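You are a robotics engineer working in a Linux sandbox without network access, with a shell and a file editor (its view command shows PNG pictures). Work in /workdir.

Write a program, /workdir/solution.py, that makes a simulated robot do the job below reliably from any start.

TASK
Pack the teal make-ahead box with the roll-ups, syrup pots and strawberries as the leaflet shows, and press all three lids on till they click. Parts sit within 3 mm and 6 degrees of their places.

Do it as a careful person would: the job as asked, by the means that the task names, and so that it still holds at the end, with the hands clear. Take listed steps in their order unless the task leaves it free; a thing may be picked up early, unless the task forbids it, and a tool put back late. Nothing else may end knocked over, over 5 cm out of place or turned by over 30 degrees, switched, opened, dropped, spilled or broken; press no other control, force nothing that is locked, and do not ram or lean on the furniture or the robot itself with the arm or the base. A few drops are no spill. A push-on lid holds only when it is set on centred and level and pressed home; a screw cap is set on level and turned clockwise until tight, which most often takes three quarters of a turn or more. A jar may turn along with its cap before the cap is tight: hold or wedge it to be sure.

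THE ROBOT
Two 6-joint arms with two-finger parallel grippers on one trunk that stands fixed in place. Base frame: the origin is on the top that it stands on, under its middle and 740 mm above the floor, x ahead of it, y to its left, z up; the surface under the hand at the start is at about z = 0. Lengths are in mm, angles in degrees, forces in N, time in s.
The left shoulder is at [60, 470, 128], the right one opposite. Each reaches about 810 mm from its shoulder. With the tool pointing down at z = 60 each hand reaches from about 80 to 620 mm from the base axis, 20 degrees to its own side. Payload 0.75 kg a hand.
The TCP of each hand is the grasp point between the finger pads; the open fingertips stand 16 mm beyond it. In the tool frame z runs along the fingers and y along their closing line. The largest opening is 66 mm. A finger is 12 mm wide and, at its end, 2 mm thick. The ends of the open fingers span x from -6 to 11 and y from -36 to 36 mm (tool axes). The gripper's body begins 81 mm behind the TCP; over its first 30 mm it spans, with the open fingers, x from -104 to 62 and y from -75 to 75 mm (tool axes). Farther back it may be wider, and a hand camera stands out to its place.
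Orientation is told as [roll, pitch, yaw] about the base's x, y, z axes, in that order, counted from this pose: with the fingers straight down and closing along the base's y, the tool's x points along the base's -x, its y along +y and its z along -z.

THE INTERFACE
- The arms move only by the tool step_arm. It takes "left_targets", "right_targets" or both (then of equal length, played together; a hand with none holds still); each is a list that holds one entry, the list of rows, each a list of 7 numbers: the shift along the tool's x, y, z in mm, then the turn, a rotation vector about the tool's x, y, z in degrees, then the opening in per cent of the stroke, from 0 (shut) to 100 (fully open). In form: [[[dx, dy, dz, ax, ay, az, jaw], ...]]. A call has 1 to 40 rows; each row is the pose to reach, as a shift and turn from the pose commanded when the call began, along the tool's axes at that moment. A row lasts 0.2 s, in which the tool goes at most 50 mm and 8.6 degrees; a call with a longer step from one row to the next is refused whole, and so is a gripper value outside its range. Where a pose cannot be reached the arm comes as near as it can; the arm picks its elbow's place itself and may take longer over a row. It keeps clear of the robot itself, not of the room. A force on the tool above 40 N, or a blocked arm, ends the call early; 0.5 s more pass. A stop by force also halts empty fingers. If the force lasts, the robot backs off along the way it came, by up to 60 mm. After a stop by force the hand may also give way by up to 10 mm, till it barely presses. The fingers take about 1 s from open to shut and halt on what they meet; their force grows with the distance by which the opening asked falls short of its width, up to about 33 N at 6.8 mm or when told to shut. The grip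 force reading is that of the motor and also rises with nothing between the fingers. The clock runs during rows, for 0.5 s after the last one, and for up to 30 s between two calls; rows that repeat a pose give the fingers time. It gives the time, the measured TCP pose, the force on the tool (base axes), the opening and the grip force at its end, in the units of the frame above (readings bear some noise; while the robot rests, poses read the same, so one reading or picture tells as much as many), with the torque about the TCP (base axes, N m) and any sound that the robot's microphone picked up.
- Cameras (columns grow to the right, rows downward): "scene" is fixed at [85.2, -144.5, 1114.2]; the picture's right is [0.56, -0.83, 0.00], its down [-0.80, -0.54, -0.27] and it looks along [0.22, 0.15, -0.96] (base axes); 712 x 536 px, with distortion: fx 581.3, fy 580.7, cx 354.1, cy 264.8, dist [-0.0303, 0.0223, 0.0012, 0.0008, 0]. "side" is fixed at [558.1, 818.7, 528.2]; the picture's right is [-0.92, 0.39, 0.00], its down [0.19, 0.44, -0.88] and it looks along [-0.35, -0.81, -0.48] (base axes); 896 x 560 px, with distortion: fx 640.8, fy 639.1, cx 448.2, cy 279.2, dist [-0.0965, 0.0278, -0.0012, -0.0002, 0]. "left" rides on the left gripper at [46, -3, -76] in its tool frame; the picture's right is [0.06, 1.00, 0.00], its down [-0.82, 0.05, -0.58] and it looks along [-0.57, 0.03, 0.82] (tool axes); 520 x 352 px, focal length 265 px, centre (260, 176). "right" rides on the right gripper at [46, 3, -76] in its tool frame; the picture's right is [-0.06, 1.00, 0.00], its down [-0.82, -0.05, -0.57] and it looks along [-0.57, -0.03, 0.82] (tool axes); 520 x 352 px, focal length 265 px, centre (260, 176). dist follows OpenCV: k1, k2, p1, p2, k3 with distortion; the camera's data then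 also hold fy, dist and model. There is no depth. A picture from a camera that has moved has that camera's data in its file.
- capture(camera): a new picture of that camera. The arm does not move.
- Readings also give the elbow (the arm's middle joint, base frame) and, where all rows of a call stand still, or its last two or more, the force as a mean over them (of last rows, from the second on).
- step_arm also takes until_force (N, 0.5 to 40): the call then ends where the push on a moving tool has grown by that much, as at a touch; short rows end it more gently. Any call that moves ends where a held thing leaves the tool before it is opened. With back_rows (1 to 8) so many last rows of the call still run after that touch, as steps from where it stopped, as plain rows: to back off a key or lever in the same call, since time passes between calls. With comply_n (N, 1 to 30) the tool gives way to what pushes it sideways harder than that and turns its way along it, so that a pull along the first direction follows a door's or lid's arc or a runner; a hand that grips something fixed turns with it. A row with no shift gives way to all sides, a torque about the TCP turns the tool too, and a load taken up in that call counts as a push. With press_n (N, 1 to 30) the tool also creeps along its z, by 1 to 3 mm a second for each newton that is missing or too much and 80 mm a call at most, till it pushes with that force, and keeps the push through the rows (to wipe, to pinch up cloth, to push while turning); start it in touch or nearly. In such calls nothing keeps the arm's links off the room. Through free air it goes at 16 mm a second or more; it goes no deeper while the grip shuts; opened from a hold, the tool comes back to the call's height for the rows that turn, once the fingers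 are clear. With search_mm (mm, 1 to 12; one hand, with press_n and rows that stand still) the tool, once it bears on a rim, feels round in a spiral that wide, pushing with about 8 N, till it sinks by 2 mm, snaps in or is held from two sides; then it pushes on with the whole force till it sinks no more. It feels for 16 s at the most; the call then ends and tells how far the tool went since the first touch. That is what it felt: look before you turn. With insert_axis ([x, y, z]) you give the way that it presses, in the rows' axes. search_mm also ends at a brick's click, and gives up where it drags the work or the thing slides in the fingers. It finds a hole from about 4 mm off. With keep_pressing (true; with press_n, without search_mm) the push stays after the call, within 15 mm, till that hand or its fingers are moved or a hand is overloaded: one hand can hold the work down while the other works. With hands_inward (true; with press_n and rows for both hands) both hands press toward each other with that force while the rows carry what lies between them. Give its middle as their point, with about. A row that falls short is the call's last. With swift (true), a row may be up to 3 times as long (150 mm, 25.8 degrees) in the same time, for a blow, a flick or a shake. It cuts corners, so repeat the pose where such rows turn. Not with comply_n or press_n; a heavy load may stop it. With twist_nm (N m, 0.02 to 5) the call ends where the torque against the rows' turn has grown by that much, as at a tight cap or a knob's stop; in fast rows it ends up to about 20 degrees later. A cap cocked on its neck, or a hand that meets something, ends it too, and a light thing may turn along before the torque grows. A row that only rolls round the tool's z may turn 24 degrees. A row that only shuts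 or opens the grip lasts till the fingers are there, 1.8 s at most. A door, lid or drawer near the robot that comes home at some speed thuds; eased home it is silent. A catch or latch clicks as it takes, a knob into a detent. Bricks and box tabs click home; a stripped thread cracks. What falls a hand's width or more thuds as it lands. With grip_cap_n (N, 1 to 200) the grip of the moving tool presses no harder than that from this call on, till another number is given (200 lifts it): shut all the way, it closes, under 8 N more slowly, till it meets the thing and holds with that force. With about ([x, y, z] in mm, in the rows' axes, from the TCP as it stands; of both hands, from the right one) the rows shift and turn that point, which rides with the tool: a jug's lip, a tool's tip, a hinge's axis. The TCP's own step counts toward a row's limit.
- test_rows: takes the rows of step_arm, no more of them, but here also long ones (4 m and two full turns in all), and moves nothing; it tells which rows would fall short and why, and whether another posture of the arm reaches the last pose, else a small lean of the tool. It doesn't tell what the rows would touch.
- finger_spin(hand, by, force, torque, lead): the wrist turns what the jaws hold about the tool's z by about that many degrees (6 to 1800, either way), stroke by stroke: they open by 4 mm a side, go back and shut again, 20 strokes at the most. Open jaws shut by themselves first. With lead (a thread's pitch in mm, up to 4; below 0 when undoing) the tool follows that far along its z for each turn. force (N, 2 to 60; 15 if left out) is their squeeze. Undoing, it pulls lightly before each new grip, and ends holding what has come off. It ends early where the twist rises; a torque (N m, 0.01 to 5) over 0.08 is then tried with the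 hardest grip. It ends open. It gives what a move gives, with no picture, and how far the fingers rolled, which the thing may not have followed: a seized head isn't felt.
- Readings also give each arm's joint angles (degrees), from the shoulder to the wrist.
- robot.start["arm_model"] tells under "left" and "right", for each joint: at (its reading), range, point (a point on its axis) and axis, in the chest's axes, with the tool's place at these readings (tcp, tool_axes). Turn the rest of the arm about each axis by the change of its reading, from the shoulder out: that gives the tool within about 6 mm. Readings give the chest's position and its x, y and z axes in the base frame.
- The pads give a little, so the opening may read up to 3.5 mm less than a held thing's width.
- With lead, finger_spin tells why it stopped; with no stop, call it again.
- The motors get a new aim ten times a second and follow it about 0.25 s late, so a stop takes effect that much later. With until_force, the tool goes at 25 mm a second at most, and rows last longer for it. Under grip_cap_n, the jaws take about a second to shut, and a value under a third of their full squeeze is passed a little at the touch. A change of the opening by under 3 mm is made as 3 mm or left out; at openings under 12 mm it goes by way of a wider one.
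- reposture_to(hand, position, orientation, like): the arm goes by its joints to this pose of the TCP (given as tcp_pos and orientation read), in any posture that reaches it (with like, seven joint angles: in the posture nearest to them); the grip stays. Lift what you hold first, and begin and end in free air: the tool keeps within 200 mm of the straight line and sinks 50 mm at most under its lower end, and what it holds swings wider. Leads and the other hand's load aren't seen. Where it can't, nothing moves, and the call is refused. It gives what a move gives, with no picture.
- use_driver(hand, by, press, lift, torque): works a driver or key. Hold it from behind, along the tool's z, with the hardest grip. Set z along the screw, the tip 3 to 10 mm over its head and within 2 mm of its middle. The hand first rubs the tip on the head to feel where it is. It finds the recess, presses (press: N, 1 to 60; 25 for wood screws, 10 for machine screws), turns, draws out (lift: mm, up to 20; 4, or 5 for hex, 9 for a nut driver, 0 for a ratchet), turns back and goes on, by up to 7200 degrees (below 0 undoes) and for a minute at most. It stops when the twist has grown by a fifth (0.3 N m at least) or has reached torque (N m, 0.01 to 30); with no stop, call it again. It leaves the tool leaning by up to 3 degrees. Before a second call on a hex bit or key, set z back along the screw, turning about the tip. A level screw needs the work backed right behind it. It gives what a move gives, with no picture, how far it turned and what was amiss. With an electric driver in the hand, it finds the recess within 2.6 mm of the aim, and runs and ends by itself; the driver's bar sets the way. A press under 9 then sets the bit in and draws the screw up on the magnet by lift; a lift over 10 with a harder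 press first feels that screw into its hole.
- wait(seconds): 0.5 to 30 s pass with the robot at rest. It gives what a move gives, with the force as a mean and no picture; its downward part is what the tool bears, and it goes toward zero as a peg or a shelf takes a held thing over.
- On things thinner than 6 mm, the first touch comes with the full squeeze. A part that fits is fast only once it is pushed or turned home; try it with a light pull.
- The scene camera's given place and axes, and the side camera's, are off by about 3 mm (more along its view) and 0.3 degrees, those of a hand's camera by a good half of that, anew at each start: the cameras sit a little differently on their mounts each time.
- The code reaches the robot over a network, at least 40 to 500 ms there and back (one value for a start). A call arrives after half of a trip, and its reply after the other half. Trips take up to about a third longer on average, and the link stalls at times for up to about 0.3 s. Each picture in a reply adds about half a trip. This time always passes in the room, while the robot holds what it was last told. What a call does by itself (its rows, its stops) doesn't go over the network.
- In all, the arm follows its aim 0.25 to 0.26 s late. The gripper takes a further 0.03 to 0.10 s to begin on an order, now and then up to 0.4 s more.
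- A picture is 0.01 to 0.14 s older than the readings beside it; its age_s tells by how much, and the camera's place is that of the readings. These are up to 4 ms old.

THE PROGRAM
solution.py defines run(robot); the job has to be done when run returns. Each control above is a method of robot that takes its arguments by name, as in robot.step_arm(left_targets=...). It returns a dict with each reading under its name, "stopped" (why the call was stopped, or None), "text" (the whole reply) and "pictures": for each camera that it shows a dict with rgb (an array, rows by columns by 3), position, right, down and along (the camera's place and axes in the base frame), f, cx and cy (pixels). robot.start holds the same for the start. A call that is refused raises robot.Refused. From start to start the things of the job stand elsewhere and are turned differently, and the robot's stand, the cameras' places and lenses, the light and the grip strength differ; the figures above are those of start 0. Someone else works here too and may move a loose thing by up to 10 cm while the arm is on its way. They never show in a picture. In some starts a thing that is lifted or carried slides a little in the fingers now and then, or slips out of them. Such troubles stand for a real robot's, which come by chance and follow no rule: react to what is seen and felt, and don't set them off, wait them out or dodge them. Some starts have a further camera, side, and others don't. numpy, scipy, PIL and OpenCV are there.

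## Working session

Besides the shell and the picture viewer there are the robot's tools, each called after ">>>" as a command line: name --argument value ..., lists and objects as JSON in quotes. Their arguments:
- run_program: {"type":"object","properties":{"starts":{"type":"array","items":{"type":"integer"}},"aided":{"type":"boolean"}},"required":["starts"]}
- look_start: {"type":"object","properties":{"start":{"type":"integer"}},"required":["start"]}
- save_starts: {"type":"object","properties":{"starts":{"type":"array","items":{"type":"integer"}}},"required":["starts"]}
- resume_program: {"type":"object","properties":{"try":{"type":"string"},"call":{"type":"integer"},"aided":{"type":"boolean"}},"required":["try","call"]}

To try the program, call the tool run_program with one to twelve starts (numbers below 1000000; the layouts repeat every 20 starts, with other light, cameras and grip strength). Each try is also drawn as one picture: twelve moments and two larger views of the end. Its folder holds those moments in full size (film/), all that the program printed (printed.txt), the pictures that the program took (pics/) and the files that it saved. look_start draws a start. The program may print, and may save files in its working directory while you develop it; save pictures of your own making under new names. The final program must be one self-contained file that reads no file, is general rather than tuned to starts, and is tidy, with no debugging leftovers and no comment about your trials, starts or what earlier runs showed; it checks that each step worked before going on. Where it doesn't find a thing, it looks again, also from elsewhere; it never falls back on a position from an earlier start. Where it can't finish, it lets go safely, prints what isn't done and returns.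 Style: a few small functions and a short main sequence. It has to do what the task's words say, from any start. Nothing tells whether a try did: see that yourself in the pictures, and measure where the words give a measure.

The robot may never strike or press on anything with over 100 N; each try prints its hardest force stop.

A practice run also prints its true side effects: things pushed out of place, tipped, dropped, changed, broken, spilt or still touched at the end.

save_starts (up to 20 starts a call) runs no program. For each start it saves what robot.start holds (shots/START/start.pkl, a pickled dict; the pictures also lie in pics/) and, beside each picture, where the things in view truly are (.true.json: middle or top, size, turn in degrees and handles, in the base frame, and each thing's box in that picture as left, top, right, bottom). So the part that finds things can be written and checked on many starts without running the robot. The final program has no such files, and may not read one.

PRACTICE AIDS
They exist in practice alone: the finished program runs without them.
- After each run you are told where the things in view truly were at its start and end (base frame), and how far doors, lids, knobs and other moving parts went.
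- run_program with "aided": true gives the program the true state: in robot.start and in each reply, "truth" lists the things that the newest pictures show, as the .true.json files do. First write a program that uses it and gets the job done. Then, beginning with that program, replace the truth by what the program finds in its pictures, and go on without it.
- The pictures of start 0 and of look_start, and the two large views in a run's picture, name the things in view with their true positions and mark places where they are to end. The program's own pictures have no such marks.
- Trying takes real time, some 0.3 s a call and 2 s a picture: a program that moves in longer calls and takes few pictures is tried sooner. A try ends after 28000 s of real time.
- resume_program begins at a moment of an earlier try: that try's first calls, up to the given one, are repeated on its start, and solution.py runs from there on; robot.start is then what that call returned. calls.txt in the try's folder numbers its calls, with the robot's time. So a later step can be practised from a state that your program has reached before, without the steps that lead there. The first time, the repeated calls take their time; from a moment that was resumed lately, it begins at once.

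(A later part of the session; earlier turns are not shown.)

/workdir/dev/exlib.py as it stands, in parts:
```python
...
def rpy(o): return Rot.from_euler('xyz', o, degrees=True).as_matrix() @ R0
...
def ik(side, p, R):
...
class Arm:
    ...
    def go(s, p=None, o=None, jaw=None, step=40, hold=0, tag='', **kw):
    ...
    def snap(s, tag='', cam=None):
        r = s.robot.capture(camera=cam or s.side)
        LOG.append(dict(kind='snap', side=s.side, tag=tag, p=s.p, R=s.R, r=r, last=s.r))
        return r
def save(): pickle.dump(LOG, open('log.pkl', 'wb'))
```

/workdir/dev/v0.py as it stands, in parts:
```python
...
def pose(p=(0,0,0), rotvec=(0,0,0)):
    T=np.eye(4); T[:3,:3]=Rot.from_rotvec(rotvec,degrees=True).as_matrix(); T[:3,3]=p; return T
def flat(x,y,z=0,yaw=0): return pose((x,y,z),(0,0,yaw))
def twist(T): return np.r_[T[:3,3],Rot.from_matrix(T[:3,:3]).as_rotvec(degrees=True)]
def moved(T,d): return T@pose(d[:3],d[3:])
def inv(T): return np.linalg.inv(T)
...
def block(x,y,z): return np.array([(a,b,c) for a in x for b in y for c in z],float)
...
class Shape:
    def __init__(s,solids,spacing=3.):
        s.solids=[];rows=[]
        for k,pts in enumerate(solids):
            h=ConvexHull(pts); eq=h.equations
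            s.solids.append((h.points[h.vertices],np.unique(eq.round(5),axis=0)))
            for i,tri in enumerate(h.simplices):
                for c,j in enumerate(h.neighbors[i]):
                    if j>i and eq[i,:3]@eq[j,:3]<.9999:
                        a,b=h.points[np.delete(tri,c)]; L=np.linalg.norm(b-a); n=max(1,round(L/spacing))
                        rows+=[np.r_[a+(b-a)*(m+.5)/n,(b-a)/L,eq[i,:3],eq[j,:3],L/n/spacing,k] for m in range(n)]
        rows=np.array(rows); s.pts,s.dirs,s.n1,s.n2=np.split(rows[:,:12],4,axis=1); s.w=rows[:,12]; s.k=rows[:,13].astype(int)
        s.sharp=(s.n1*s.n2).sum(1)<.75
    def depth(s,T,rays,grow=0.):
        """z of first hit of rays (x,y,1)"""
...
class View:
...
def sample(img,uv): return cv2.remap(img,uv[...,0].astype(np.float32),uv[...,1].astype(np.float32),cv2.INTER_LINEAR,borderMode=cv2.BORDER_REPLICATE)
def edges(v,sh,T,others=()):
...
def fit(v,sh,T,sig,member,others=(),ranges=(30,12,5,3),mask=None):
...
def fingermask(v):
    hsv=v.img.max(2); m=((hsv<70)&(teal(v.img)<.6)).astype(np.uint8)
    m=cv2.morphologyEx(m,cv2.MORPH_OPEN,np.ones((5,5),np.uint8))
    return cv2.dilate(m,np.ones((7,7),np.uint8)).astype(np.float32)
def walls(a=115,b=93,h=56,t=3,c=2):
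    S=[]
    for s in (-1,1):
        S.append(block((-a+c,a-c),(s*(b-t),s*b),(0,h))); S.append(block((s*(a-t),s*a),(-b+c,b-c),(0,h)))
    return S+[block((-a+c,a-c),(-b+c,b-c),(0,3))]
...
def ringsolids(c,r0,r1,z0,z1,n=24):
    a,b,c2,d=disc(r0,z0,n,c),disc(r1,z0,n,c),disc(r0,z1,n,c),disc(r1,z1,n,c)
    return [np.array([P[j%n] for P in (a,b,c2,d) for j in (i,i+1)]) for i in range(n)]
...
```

View /workdir/w/s.png

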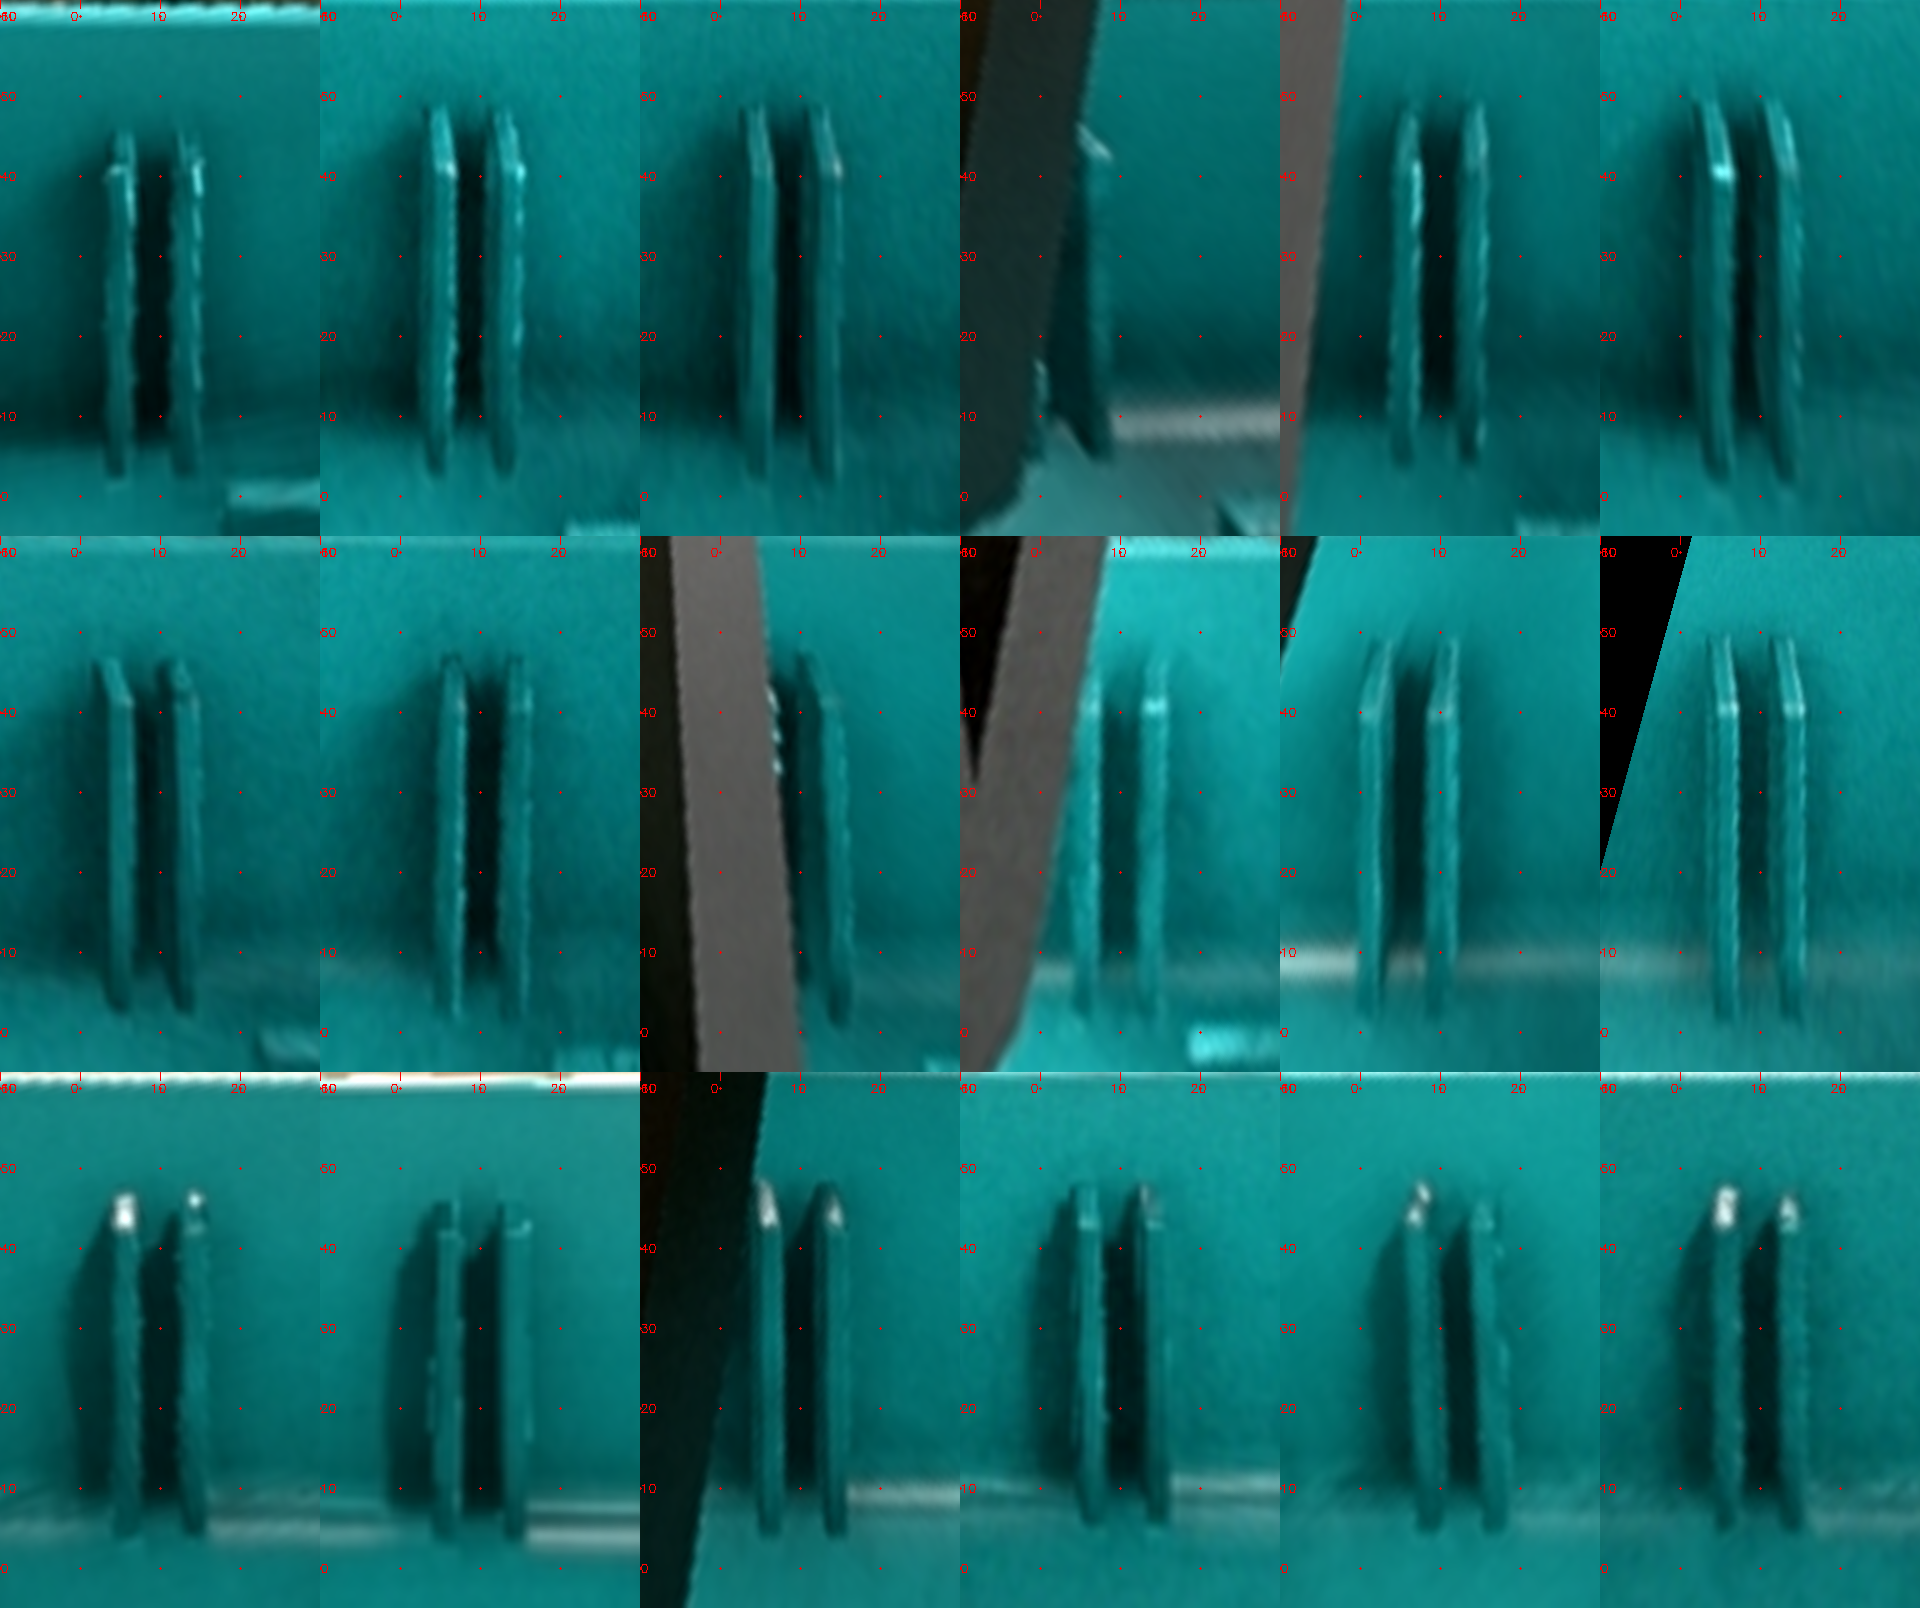

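```bash
cd /workdir; cat >> dev/v0.py <<'EOF'
def boxsolids2(fz=11,x0=17.5,x1=60,y0=21,y1=74.5,t=1.3,sx=9.6,g=2.6,rt=3,rz=41,ry=85,rx=107,rc=(84.3,47.6),rr=(19.6,21.6),rh=10):
    S=walls()
    for s in (-1,1):
        for y in (y0,y1): S.append(block((x0,x1-t),(s*y-t,s*y+t),(2,fz)))
        S.append(block((x1-t,x1+t),(s*y0,s*y1),(2,fz)))
        for k in (-1,1): S.append(block((sx+k*g,sx+k*(g+rt)),(s*ry,s*91),(2,rz)))
        S.append(block((rx,113),(s*g,s*(g+rt)),(2,rz)))
        S+=ringsolids((rc[0],s*rc[1]),*rr,2,rh,16)
    return S
SH = {'left': np.array([60., 470, 128]), 'right': np.array([60., -470, 128])}
def chain(side,q):
    """axes and points of the six joints for reported angles"""
    q=np.array(q)[[0,1,3,4,5,6]]*(np.array([-1,1,1,-1,1,-1]) if side=='left' else 1)
    T=pose(SH[side]); A=[];P=[]
    for qq,ax,off in zip(q,(2,1,1,2,1,2),[(0,0,0),(0,0,0),(59.55,0,300),(0,0,200),(0,0,100),(0,0,104.8)]):
        T=T@pose(off,np.eye(3)[ax]*qq); A.append(T[:3,ax]);P.append(T[:3,3])
    return np.array(A),np.array(P),T@pose((0,0,95))
EOF
cat > dev/t5.py <<'EOF'
import sys; sys.path.insert(0,'dev')
from v0 import *
from scipy.optimize import least_squares
L=[l for l in pickle.load(open('runs/005_start12/log.pkl','rb')) if l['kind']=='snap' and l['tag']=='box']
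Ts=pickle.load(open('w/T12.pkl','rb')); sh=Shape(boxsolids2())
V=[View(l['r']['pictures'][l['side']]) for l in L]; M=[fingermask(v) for v in V]
B=flat(266,-33,0,-7)
def tor(A,P,Tt):
    m=[(1,(P[1]+P[2])/2,.8),(2,(P[2]+P[3])/2,.32),(3,(P[3]+P[4])/2,.41),(4,P[5]*.7+P[4]*.3,.12),(5,P[5]+Tt[:3,2]*5-Tt[:3,0]*10,.5)]
    return np.array([sum(A[j]@np.cross((c-P[j])/1000,[0,0,-9.81*w]) for k,c,w in m if k>=j) for j in range(6)])
def predict(l,v,x):
    A,P,Tt=chain(l['side'],l['last'][l['side']+'_joint angles']); dq=x[:6]+x[6:12]*tor(A,P,Tt); C=v.T@pose(x[12:15],x[15:18])
    for j in range(5,-1,-1): C=pose(P[j])@pose(rotvec=A[j]*dq[j])@pose(-P[j])@C
    return C
for it in range(3):
  Hs=[]
  for k in range(len(L)):
    Ts[k],H,q=fit(V[k],sh,Ts[k],[15,15,10,4,4,4],teal,mask=M[k],ranges=(8,6,4,3) if it<2 else (4,3)); Hs.append(H)
  pickle.dump(Ts,open('w/T12.pkl','wb'))
  for side in ('right','left'):
    ks=[k for k in range(len(L)) if L[k]['side']==side]
    W=[np.linalg.cholesky(np.linalg.inv(np.linalg.inv(Hs[k]+np.eye(6)*1e-3)+np.diag([.5,.5,.5,.15,.15,.15])**2)).T for k in ks]
    def err(x,k): return twist(inv(Ts[k])@inv(predict(L[k],V[k],x))@B@flat(x[18],x[19],0,x[20]))
    sig=np.r_[[3]*6,[1,1,1,2,5,1],[1.7]*3,[.2]*3,.3,.3,.3]
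    r=least_squares(lambda x:np.r_[np.concatenate([w@err(x,k) for w,k in zip(W,ks)]),x/sig],np.zeros(21),loss='soft_l1',max_nfev=15)
    E=np.array([err(r.x,k) for k in ks])
    print(side,'off',r.x[:6],'sag',r.x[6:12],'cam',r.x[12:18],'box',r.x[18:],'rms',E.std(0))
    if it==2:
        for k,e in zip(ks,E): print(k,e,L[k]['last'][side+'_joint angles'])
    else:
      for k in ks: Ts[k]=inv(predict(L[k],V[k],r.x))@B@flat(r.x[18],r.x[19],0,r.x[20])
EOF
time python3 dev/t5.py
```

```text
right off [ 1.35  1.08 -0.19 -3.65 -0.26  1.28] sag [ 0.   -0.04 -0.19 -0.47  0.09 -0.05] cam [ 1.31  1.03 -1.44 -0.18  0.12  0.07] box [-0.04 -0.12 -0.07] rms [1.15 0.71 0.72 0.55 0.46 0.27]
left off [ 0.09  1.67  0.49  0.69  0.68 -1.07] sag [-0.   -0.07 -0.41 -1.89 -0.95  0.06] cam [-1.45  1.44 -7.66 -0.32  0.32  0.18] box [-0.09  0.63 -0.08] rms [0.65 0.46 0.62 0.51 0.49 0.23]
right off [ 1.28  1.57  0.34 -3.56 -0.33  1.17] sag [-0.   -0.09 -0.38 -0.78 -0.3  -0.06] cam [ 1.8   1.59 -2.43 -0.21  0.   -0.01] box [0. 0. 0.] rms [0.57 0.55 0.69 0.46 0.31 0.17]
left off [ 0.07  1.72  0.25  0.67  0.64 -1.02] sag [ 0.   -0.08 -0.35 -1.86 -0.79  0.09] cam [-1.3   1.48 -7.39 -0.27  0.29  0.17] box [-0.09  0.18 -0.12] rms [0.63 0.36 0.61 0.41 0.51 0.22]
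right off [ 1.25  1.54  0.43 -3.54 -0.34  1.09] sag [-0.   -0.09 -0.4  -0.62 -0.14 -0.01] cam [ 2.03  1.51 -2.32 -0.18 -0.05 -0.04] box [0.01 0.01 0.07] rms [0.45 0.54 0.72 0.41 0.3  0.16]
0 [-0.39 -0.37  0.07  0.15 -0.38  0.12] [69.8, 20.9, 0.0, 72.5, 4.2, 84.3, 78.7]
1 [ 0.36  0.59  0.16  0.54 -0.03 -0.02] [55.3, 38.7, 0.0, 54.4, 17.0, 95.8, 55.5]
2 [-0.48  0.08 -0.35 -0.35 -0.43 -0.35] [68.6, 20.7, 0.0, 89.2, 0.4, 61.6, 63.5]
3 [-0.57 -0.39  0.06 -0.3  -0.67 -0.14] [69.0, 31.7, 0.0, 55.1, 1.0, 103.2, 33.4]
4 [ 0.44 -0.14  0.13 -0.09  0.53  0.12] [60.9, 34.0, 0.0, 60.1, 3.3, 92.6, 6.5]
5 [ 0.24  0.15 -0.55 -0.1   0.16  0.12] [60.3, 33.2, 0.0, 68.9, 7.1, 84.6, 21.4]
6 [-0.03  0.26  2.4   0.04 -0.3  -0.07] [60.3, 26.2, 0.0, 66.2, -0.7, 95.1, -27.2]
7 [-0.01 -0.14  0.16 -0.26 -0.49 -0.09] [76.6, 46.4, 0.0, 40.9, -17.9, 109.7, -24.9]
8 [ 0.35 -0.65 -0.38 -0.38  0.38  0.25] [63.9, 23.5, 0.0, 84.1, -3.9, 71.7, -24.0]
9 [-1.5   1.65 -0.89  1.36 -0.18  0.18] [61.0, 18.9, 0.0, 77.1, -2.4, 83.7, -65.6]
10 [-0.3  -0.94 -0.43 -0.29 -0.26 -0.21] [80.9, 31.7, 0.0, 68.2, -24.8, 90.6, -51.4]
11 [ 0.47 -0.42 -0.64 -0.1  -0.01 -0.07] [77.1, 37.8, 0.0, 62.2, -23.4, 93.2, -56.5]
12 [ 0.01  1.43  2.08  0.13 -0.3  -0.18] [57.4, 33.1, 0.0, 55.7, 9.5, 103.6, -5.4]
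13 [ 0.62 -0.02  0.28  0.01  0.36  0.16] [62.9, 44.0, 0.0, 44.4, -2.6, 110.6, -2.2]
14 [-0.29  0.47 -0.18 -0.58 -0.37 -0.21] [72.5, 49.0, 0.0, 40.6, -8.2, 110.6, 6.5]
15 [-0.28  0.13 -0.16 -0.04 -0.21  0.01] [62.6, 23.3, 0.0, 71.0, 13.2, 86.4, 63.6]
16 [ 0.06  0.07  0.11  0.41 -0.49  0.01] [61.9, 30.1, 0.0, 67.2, 6.7, 89.9, 62.0]
17 [-0.47 -0.14 -0.32  0.54 -0.37  0.16] [65.4, 20.2, 0.0, 89.8, 4.4, 62.0, 81.4]
18 [-0.52 -0.28  0.21  0.66 -0.35  0.05] [65.5, 16.2, 0.0, 82.7, 5.7, 68.1, 129.0]
19 [-0.42 -0.27 -0.12  0.48 -0.23  0.2 ] [67.5, 18.8, 0.0, 85.5, -0.8, 62.0, 127.7]
20 [ 0.02  0.51 -0.19 -0.02  0.   -0.09] [51.4, 19.1, 0.0, 93.2, 26.6, 58.7, 107.9]
21 [ 0.1  -0.02  0.65  0.11  0.    0.17] [54.7, 23.6, 0.0, 68.8, 12.8, 81.9, 171.2]
22 [ 0.11  0.2   0.78  0.13  0.26 -0.26] [68.7, 26.1, 0.0, 70.8, -4.8, 80.3, 175.1]
23 [ 0.34  0.25  0.42 -0.03  0.19 -0.31] [62.0, 7.6, 0.0, 112.4, 10.8, 35.0, 158.8]
24 [ 0.38 -0.4   0.   -0.51  0.    0.06] [59.5, 12.8, 0.0, 86.4, 10.0, 69.6, 101.2]
25 [ 0.43  0.15 -0.12 -0.08  0.03 -0.02] [53.2, 21.6, 0.0, 84.5, 23.3, 66.6, 83.7]
26 [ 0.07 -0.08 -0.68 -0.23  0.16 -0.07] [66.0, 22.4, 0.0, 85.4, -0.4, 63.0, 113.3]
left off [ 0.07  1.69  0.11  0.69  0.64 -1.04] sag [-0.   -0.08 -0.29 -1.76 -0.66  0.07] cam [-1.17  1.31 -7.09 -0.26  0.25  0.15] box [-0.1   0.23 -0.08] rms [0.49 0.34 0.66 0.42 0.43 0.21]
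27 [ 0.8  -0.42  0.17  0.36 -0.74 -0.09] [64.2, 38.9, 0.0, 44.2, 9.7, 95.2, 57.3]
28 [ 0.17  0.45 -0.3  -0.   -0.33 -0.19] [69.5, 28.9, 0.0, 72.4, -0.6, 69.6, 76.3]
29 [ 0.34 -0.13 -0.28 -0.39 -0.41 -0.36] [67.3, 49.9, 0.0, 37.5, 3.2, 98.7, 71.9]
30 [-0.22 -0.28  0.59  0.48 -0.42  0.06] [67.3, 46.2, 0.0, 33.0, 5.9, 109.7, 25.4]
31 [-0.41  0.1  -0.14  0.27 -0.32  0.21] [72.4, 34.9, 0.0, 61.7, -2.9, 84.0, 25.3]
32 [ 0.15  0.14 -0.42  0.01 -0.17 -0.08] [70.5, 51.0, 0.0, 35.7, -1.9, 104.9, 26.3]
33 [ 0.49 -0.07  1.16  0.81  0.11 -0.09] [70.0, 42.4, 0.0, 39.2, -7.6, 103.0, -28.3]
34 [ 0.1   0.28 -0.05  0.01  0.27 -0.13] [76.2, 36.7, 0.0, 59.4, -11.4, 84.7, -13.2]
35 [ 0.07  0.16  0.02 -0.05  0.11 -0.02] [70.7, 38.3, 0.0, 58.4, -3.2, 85.0, -9.8]
36 [-0.37  0.26  0.97  0.72  0.06 -0.08] [70.4, 36.6, 0.0, 50.3, -9.4, 97.3, -74.8]
37 [-0.28  0.17 -0.39  0.05  0.12  0.05] [78.6, 37.4, 0.0, 57.5, -23.6, 89.3, -59.3]
38 [ 0.97  0.34 -0.53  0.28  0.68 -0.  ] [74.3, 41.7, 0.0, 54.5, -21.8, 88.9, -57.2]
39 [-0.18  0.09 -0.32  0.53 -0.56  0.04] [74.0, 33.7, 0.0, 54.2, -6.9, 93.1, 11.7]
40 [ 0.94 -0.01  0.27  0.76  0.33 -0.22] [60.3, 34.6, 0.0, 59.5, 9.3, 81.7, -4.3]
41 [ 0.82 -0.14 -0.4   0.14 -0.21 -0.02] [60.4, 52.8, 0.0, 32.7, 9.7, 107.3, 12.5]
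42 [-0.79 -0.52  0.42 -0.9  -0.89 -0.61] [72.1, 42.5, 0.0, 39.3, 2.1, 100.9, 87.8]
43 [-0.4   0.45 -0.15  0.52 -0.38  0.05] [59.6, 31.7, 0.0, 68.8, 18.4, 79.8, 71.8]
44 [ 0.63 -0.17 -0.74 -0.22 -0.28 -0.09] [60.5, 40.0, 0.0, 57.1, 16.9, 80.1, 74.8]
45 [-0.15 -0.36  0.66  0.32  0.29  0.17] [60.7, 28.6, 0.0, 65.0, 19.4, 78.9, 112.8]
46 [-0.34 -0.56  0.29 -0.27 -0.03  0.05] [66.2, 23.3, 0.0, 83.4, 9.0, 53.2, 130.3]
47 [-0.23 -0.13  0.12 -0.11  0.21  0.22] [64.5, 29.1, 0.0, 75.1, 9.8, 65.6, 122.3]
48 [-0.74  0.55  2.23 -0.13 -0.24  0.3 ] [66.4, 42.7, 0.0, 37.3, 1.5, 92.3, 175.1]
49 [-0.56  0.3  -0.03 -0.42  0.91 -0.38] [66.4, 37.1, 0.0, 52.5, 1.7, 81.4, 175.3]
50 [ 0.33 -0.11 -0.4  -0.16 -0.04  0.13] [62.9, 19.5, 0.0, 92.5, 6.5, 45.3, 161.5]
51 [0.13 0.23 1.08 0.75 0.48 0.14] [62.5, 18.7, 0.0, 75.5, 10.2, 71.8, 95.5]
52 [ 0.43 -0.81  0.87 -0.41  0.74  0.14] [62.8, 43.2, 0.0, 42.6, 12.5, 91.2, 109.6]
53 [-0.27 -0.46 -0.52  0.35  0.21  0.34] [61.2, 35.9, 0.0, 64.6, 20.7, 74.9, 96.7]
real	0m46.987s
user	0m46.873s
sys	0m0.222s
```

```bash
cd /workdir; python3 - <<'EOF'
import re
s=open('dev/v0.py').read()
s=s.replace("s.solids=[];rows=[]","s.solids=[];rows=[];s.ab=[];base=0")
s=s.replace("for m in range(n)]\n","for m in range(n)]\n                        s.ab+=[(*(np.delete(tri,c)+base),(m+.5)/n) for m in range(n)]\n            base+=len(pts)\n")
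s=s.replace("s.sharp=","s.ab=np.array(s.ab); s.sharp=")
s+='''
def repoint(sh,solids):
    P=np.vstack(solids); a,b,t=sh.ab[:,0].astype(int),sh.ab[:,1].astype(int),sh.ab[:,2:]; return P[a]*(1-t)+P[b]*t
def measure(v,sh,T,member,mask=None,R=3,others=()):
    i,uv,n,J,side,w0=edges(v,sh,T,others)
    if len(i)<3: return None
    u=np.arange(-R-3,R+3.1,.5); t=np.c_[n[:,1],-n[:,0]]; g=uv[:,None]+u[None,:,None]*n[:,None]
    prof=sum(sample(v.img,g+k*t[:,None]) for k in (-1,0,1))/3
    m=member(prof); lg=prof/128
    G=np.linalg.norm(lg[:,2:]-lg[:,:-2],axis=2); G=np.pad(G,((0,0),(1,1)))
    a,b,c=np.roll(G,1,1),G,np.roll(G,-1,1); pk=(b>a)&(b>=c); pk[:,:5]=pk[:,-5:]=False
    pos=np.where(pk,u+.25*(a-c)/np.minimum(a-2*b+c,-1e-6),0)
    mp,mm=np.roll(m,-5,1),np.roll(m,5,1)
    S=pk*np.where(side[:,None]==0,.5*mp*mm,np.clip(side[:,None]*(mp-mm),0,1))*G**2/(G**2+.04**2)
    if mask is not None: S*=sample(mask,g)<.01
    k=S*np.exp(-.5*(pos/(R/3))**2); tot=k.sum(1)
    return i,uv,n,J,(k*pos).sum(1)/(tot+1e-9),w0*tot/(tot+.15),side
def bundle(V,Ts,make,par,free,member,M,iters=4,intr=False,psig=(15,15,15,4,4,4),R=3,others=None):
    par=dict(par); T0=[T.copy() for T in Ts]
    for it in range(iters):
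        sh=Shape(make(**par),2.); D=[(repoint(sh,make(**{**par,f:par[f]+.01}))-sh.pts)/.01 for f in free]
        ng=len(free)+4; A=np.eye(ng)*.05; A[-4:,-4:]=np.eye(4)*(1e-4 if intr else 1e9); b=np.zeros(ng); loc=[]; rs=[]
        for k,(v,T) in enumerate(zip(V,Ts)):
            mm=measure(v,sh,T,member,M[k],R,others[k] if others else ())
            if mm is None: loc.append(None); continue
            i,uv,n,J,r,w,side=mm; x=(uv-v.c)/v.f; nx=(n*x).sum(1)
            Jg=np.c_[np.array([(J[:,:3]*d[i]).sum(1) for d in D]).T.reshape(len(i),-1),nx,n,nx*(x*x).sum(1)*v.f]
            pr=np.diag(1/np.array(psig,float)**2)*4
            H=J.T@(J*w[:,None])+pr; Hi=np.linalg.inv(H); C=J.T@(Jg*w[:,None]); bl=J.T@(w*r)-pr@twist(inv(T0[k])@T)
            A+=Jg.T@(Jg*w[:,None])-C.T@Hi@C; b+=Jg.T@(w*r)-C.T@Hi@bl; loc.append((Hi,C,bl)); rs.append(np.sqrt((w*r*r).sum()/w.sum()))
        d=np.linalg.solve(A,b); k1=d[-1]
        for f,dd in zip(free,d): par[f]+=dd
        for k,lc in enumerate(loc):
            if lc: Ts[k]=moved(Ts[k],lc[0]@(lc[2]-lc[1]@d))
            V[k].f+=d[-4]; V[k].c=V[k].c+d[-3:-1]
    print({f:round(float(par[f]),2) for f in free},'f',round(V[0].f,1),V[0].c,'k1',round(k1,4),'rms',np.round(np.mean(rs),3))
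    return par
def boxp(a=115,b=93,h=56,t=3,fz=11,x0=17.5,x1=60,y0=21,y1=74.5,ft=1.3,sx=9.6,g=2.6,rt=3,rz=41,ry=85,rx=107,cx=84.3,cy=47.6,r0=19.6,r1=21.6,rh=10,fl=3,dr=0):
    S=[]
    for s in (-1,1):
        S.append(np.r_[block((-a+4,a-4),(s*(b-t),s*b),(h,)),block((-a+4,a-4),(s*(b-t-dr),s*(b-dr)),(0,))])
        S.append(np.r_[block((s*(a-t),s*a),(-b+4,b-4),(h,)),block((s*(a-t-dr),s*(a-dr)),(-b+4,b-4),(0,))])
        for y in (y0,y1): S.append(block((x0,x1-ft),(s*y-ft,s*y+ft),(fl,fz)))
        S.append(block((x1-ft,x1+ft),(s*y0,s*y1),(fl,fz)))
        for k in (-1,1): S.append(block((sx+k*g,sx+k*(g+rt)),(s*ry,s*(b-t+1)),(fl,rz)))
        S.append(block((rx,a-t+1),(s*g,s*(g+rt)),(fl,rz)))
        S+=ringsolids((cx,s*cy),r0,r1,fl,rh,16)
    return S+[block((-a+2,a-2),(-b+2,b-2),(0,fl+.2))]
'''
open('dev/v0.py','w').write(s)
EOF
cat > dev/t6.py <<'EOF'
import sys,inspect; sys.path.insert(0,'dev')
from v0 import *
L=[l for l in pickle.load(open('runs/005_start12/log.pkl','rb')) if l['kind']=='snap' and l['tag']=='box']
Ts=pickle.load(open('w/T12.pkl','rb'))
par={k:p.default for k,p in inspect.signature(boxp).parameters.items()}
free='t fz x0 x1 y0 y1 ft sx g rt rz ry rx cx cy r0 r1 rh fl'.split()
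for side in ('right','left'):
  for intr in (False,True):
    ks=[k for k in range(len(L)) if L[k]['side']==side]
    V=[View(L[k]['r']['pictures'][side]) for k in ks]; M=[fingermask(v) for v in V]
    bundle(V,[Ts[k].copy() for k in ks],boxp,par,free,teal,M,iters=12,intr=intr)
EOF
time python3 dev/t6.py
python3 - <<'EOF'
import pickle,cv2,numpy as np
for c in ('left','right'):
  o=[]
  for s in range(20):
    im=pickle.load(open(f'/workdir/shots/{s}/start.pkl','rb'))['pictures'][c]['rgb'][::1,::1,::-1]
    o.append(cv2.resize(np.hstack([im[100:160,140:190],im[100:160,330:380]]),None,fx=3.8,fy=3.8,interpolation=cv2.INTER_CUBIC))
  if c=='left': A=np.vstack([np.hstack(o[i:i+5]) for i in range(0,10,5)])
  else: A=np.vstack([A]+[np.hstack(o[i:i+5]) for i in range(0,10,5)])
cv2.imwrite('/workdir/w/s.png',A)
EOF
```

```text
{'t': 2.84, 'fz': 13.19, 'x0': 16.99, 'x1': 58.11, 'y0': 20.63, 'y1': 73.94, 'ft': 1.36, 'sx': 8.75, 'g': 2.66, 'rt': 2.79, 'rz': 42.36, 'ry': 83.77, 'rx': 106.53, 'cx': 83.92, 'cy': 47.22, 'r0': 19.97, 'r1': 21.47, 'rh': 10.5, 'fl': 3.86} f 264.9 [259.5 175.5] k1 0.0 rms 0.428
{'t': 2.91, 'fz': 13.22, 'x0': 17.04, 'x1': 58.07, 'y0': 20.58, 'y1': 73.73, 'ft': 1.36, 'sx': 8.81, 'g': 2.65, 'rt': 2.8, 'rz': 42.16, 'ry': 83.61, 'rx': 106.48, 'cx': 83.73, 'cy': 47.0, 'r0': 20.0, 'r1': 21.28, 'rh': 10.39, 'fl': 3.86} f 267.6 [259.88 177.5 ] k1 0.002 rms 0.439
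{'t': 3.0, 'fz': 13.76, 'x0': 16.66, 'x1': 57.61, 'y0': 20.53, 'y1': 73.66, 'ft': 1.35, 'sx': 8.37, 'g': 2.7, 'rt': 2.73, 'rz': 42.84, 'ry': 83.46, 'rx': 105.8, 'cx': 83.3, 'cy': 47.1, 'r0': 19.88, 'r1': 21.41, 'rh': 11.1, 'fl': 4.5} f 264.9 [259.5 175.5] k1 0.0 rms 0.436
{'t': 3.01, 'fz': 13.68, 'x0': 16.64, 'x1': 57.62, 'y0': 20.53, 'y1': 73.69, 'ft': 1.35, 'sx': 8.36, 'g': 2.7, 'rt': 2.73, 'rz': 42.77, 'ry': 83.48, 'rx': 105.81, 'cx': 83.32, 'cy': 47.1, 'r0': 19.88, 'r1': 21.41, 'rh': 11.01, 'fl': 4.42} f 265.1 [259.89 175.78] k1 0.0005 rms 0.437
real	0m38.106s
user	1m12.881s
sys	0m0.234s
```

View /workdir/w/s.png

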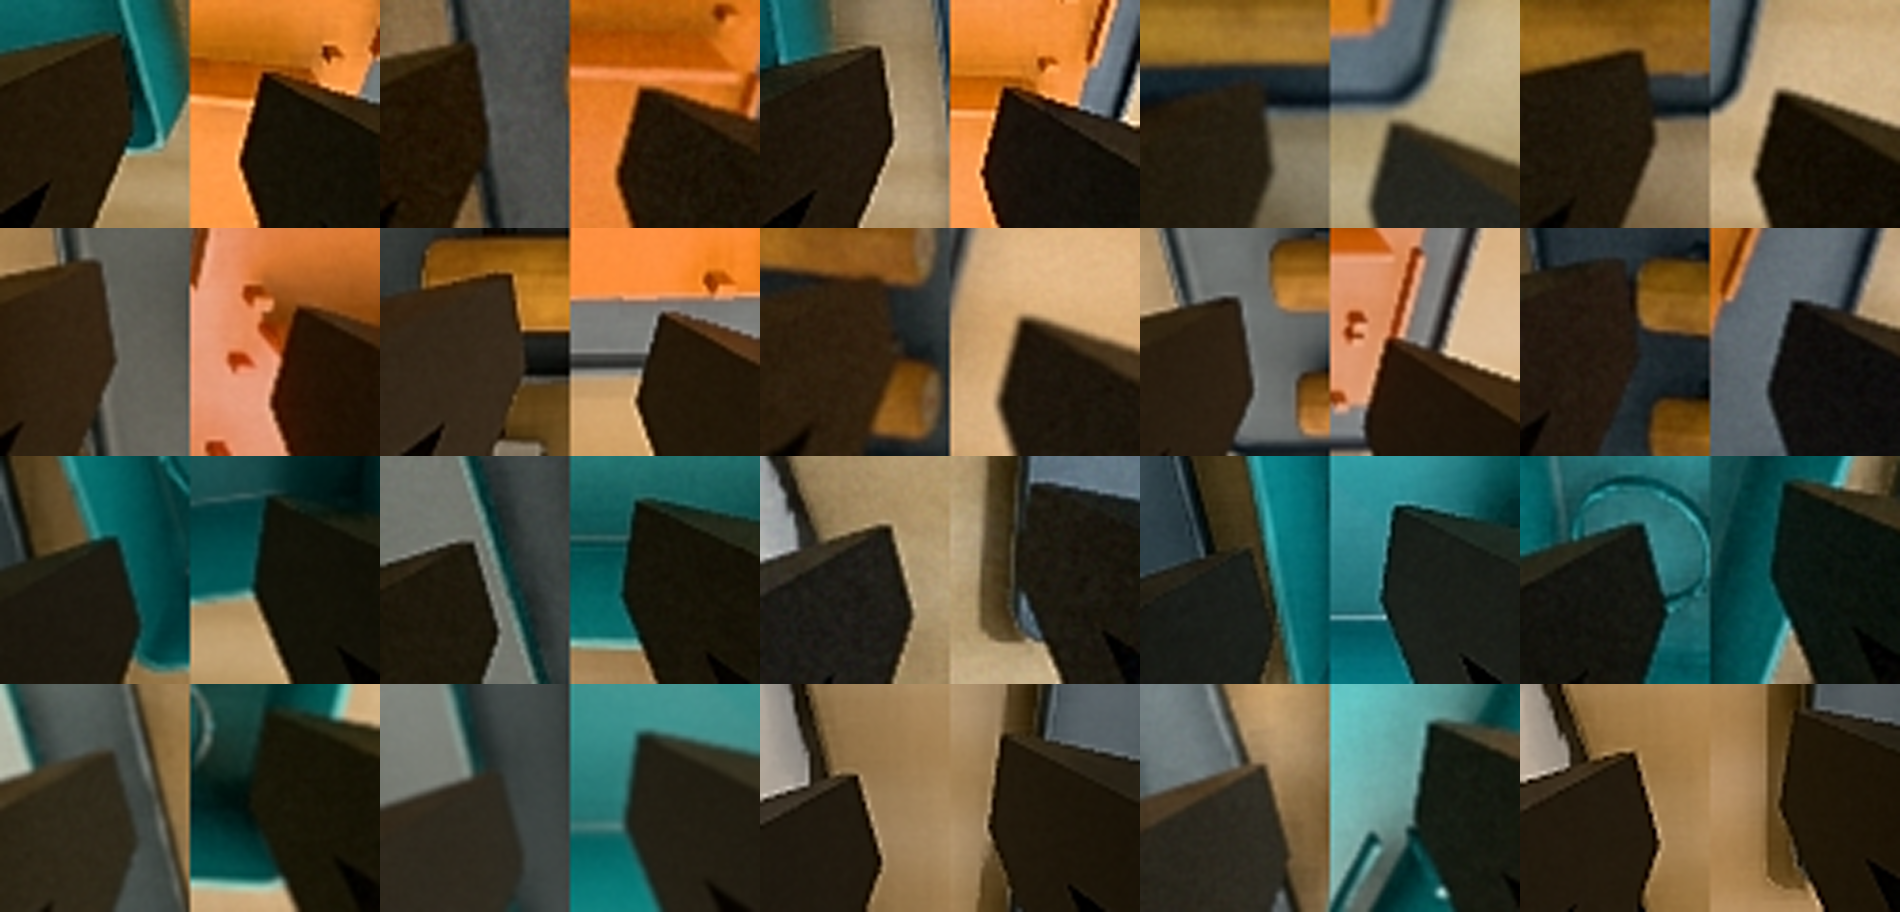

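View /workdir/runs/005_start12/film.png

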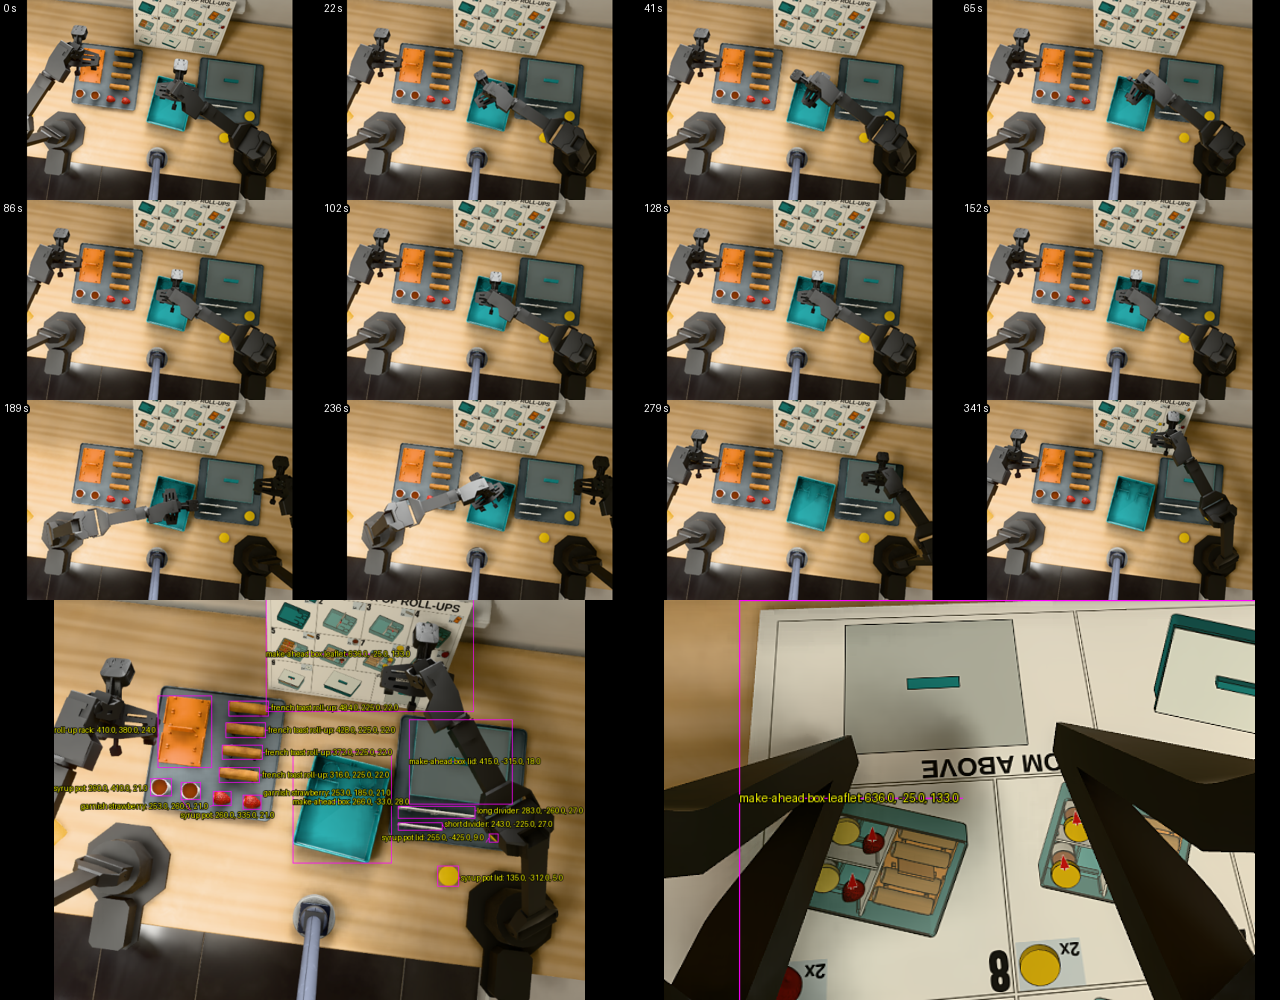

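```bash
cd /workdir; ls runs/005_start12/film runs/005_start12 | head -40
```

```text
runs/005_start12:
calls.txt
film
film.png
log.pkl
pics
printed.txt
solution.py

runs/005_start12/film:
00_0s.png
01_22s.png
02_41s.png
03_65s.png
04_86s.png
05_102s.png
06_128s.png
07_152s.png
08_189s.png
09_236s.png
10_279s.png
11_341s.png
```

```bash
cd /workdir; python3 -c "
import cv2,numpy as np
a,b=[cv2.imread('runs/005_start12/film/'+f,0).astype(np.float32) for f in ('00_0s.png','11_341s.png')]
h,w=a.shape; s=np.s_[int(.02*h):int(.22*h),int(.42*w):int(.6*w)]
print(a.shape,'leaflet shift px',cv2.phaseCorrelate(a[s],b[s]))"
cat >> dev/exlib.py <<'EOF'
def fk(side, q):
    R = np.eye(3); p = SH[side].copy()
    for a, ax, off in zip(q, 'zyyzyz', [(0, 0, 0), (59.55, 0, 300), (0, 0, 300), (0, 0, 0), (0, 0, 199.8), (0, 0, 0)]):
        R = R @ Rot.from_euler(ax, a, degrees=True).as_matrix(); p = p + R @ off
    return p, R
def sync(A, p, o):
    A.r = A.robot.reposture_to(hand=A.side, position=[float(v) for v in p], orientation=[float(v) for v in o]); A.p, A.R = np.array(p, float), rpy(o)
    print('sync', A.r['clock'], A.pos(), A.r[A.side + '_orientation'], A.r[A.side + '_joint angles'], A.r['stopped'], A.r['text'].split('\n')[-4:-2])
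EOF
cat > dev/ex3.py <<'EOF'
def run(robot):
    L, R = Arm(robot, 'left'), Arm(robot, 'right')
    rng = np.random.default_rng(0)
    sync(L, [350, 400, 220], [0, 0, 0]); sync(R, [330, -200, 220], [0, 0, 0])
    for A, p in ((R, [170, -150, 70]), (L, [150, 150, 70])):
        A.go([p[0], p[1], 200]); A.go(p, [0, 0, 90 if A is R else -90])
        for j in (100, 75, 50, 25, 8, 0, 40, 100):
            A.go(jaw=j, hold=4); A.snap('fing')
        A.go([p[0], p[1], 200]); A.go([300, p[1] * 2, 200], [0, 0, 0])
    for A, p in ((R, [270, -30, 110]), (L, [270, 20, 110]), (R, [300, -300, 90])):
        A.go([p[0], p[1], 200]); A.go(p, hold=2)
        q0 = ik(A.side, A.p, A.R)[0]
        for k in range(40):
            q = q0 + rng.uniform(-1, 1, 6) * [.6, 1.2, 1.2, 1, 1, 1]
            A.go(*fk(A.side, q), tag='fric', hold=k % 2)
        A.go([p[0], p[1], 200], [0, 0, 0]); A.go([350, 400 if A is L else -300, 200])
    R.go([450, -200, 220], [0, 0, 0])
    for p, o in [([560, -175, 160], [0, -15, 0]), ([560, -165, 145], [0, -15, 0]), ([555, -100, 150], [15, -15, 0]), ([550, -70, 150], [22, -15, 0]), ([580, -150, 215], [15, -25, 0])]:
        if R.go(p, o, hold=2): R.snap('leaf')
    R.go([400, -300, 220], [0, 0, 0])
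    L.go([450, 200, 220], [0, 0, 0])
    for p, o in [([560, 140, 160], [-5, -15, 0]), ([555, 130, 145], [-8, -15, 0]), ([550, 70, 150], [-22, -15, 0]), ([545, 50, 150], [-25, -15, 0]), ([580, 130, 215], [-15, -25, 0])]:
        if L.go(p, o, hold=2): L.snap('leaf')
    L.go([400, 300, 220], [0, 0, 0])
    # slide the box by its wall
    c, s = np.cos(np.radians(-7)), np.sin(np.radians(-7))
    g = np.array([266 - s * 91.5, -33 + c * 91.5, 0])
    L.go(g + [0, 0, 120], [0, 0, -7], jaw=50); L.go(g + [0, 0, 45], step=15); L.go(jaw=0, hold=3, tag='grip')
    L.snap('drag')
    L.go(g + [90, 10, 47], step=10, tag='drag'); L.snap('drag'); L.go(jaw=50, hold=3); L.go(g + [90, 10, 150]); L.go([350, 400, 220])
    L.snap('scene', 'scene')
    save()
EOF
cat dev/exlib.py dev/ex3.py > solution.py
```

```text
(400, 640) leaflet shift px ((0.0074899588286641006, -0.029856392470435367), 0.874547153711319)
```

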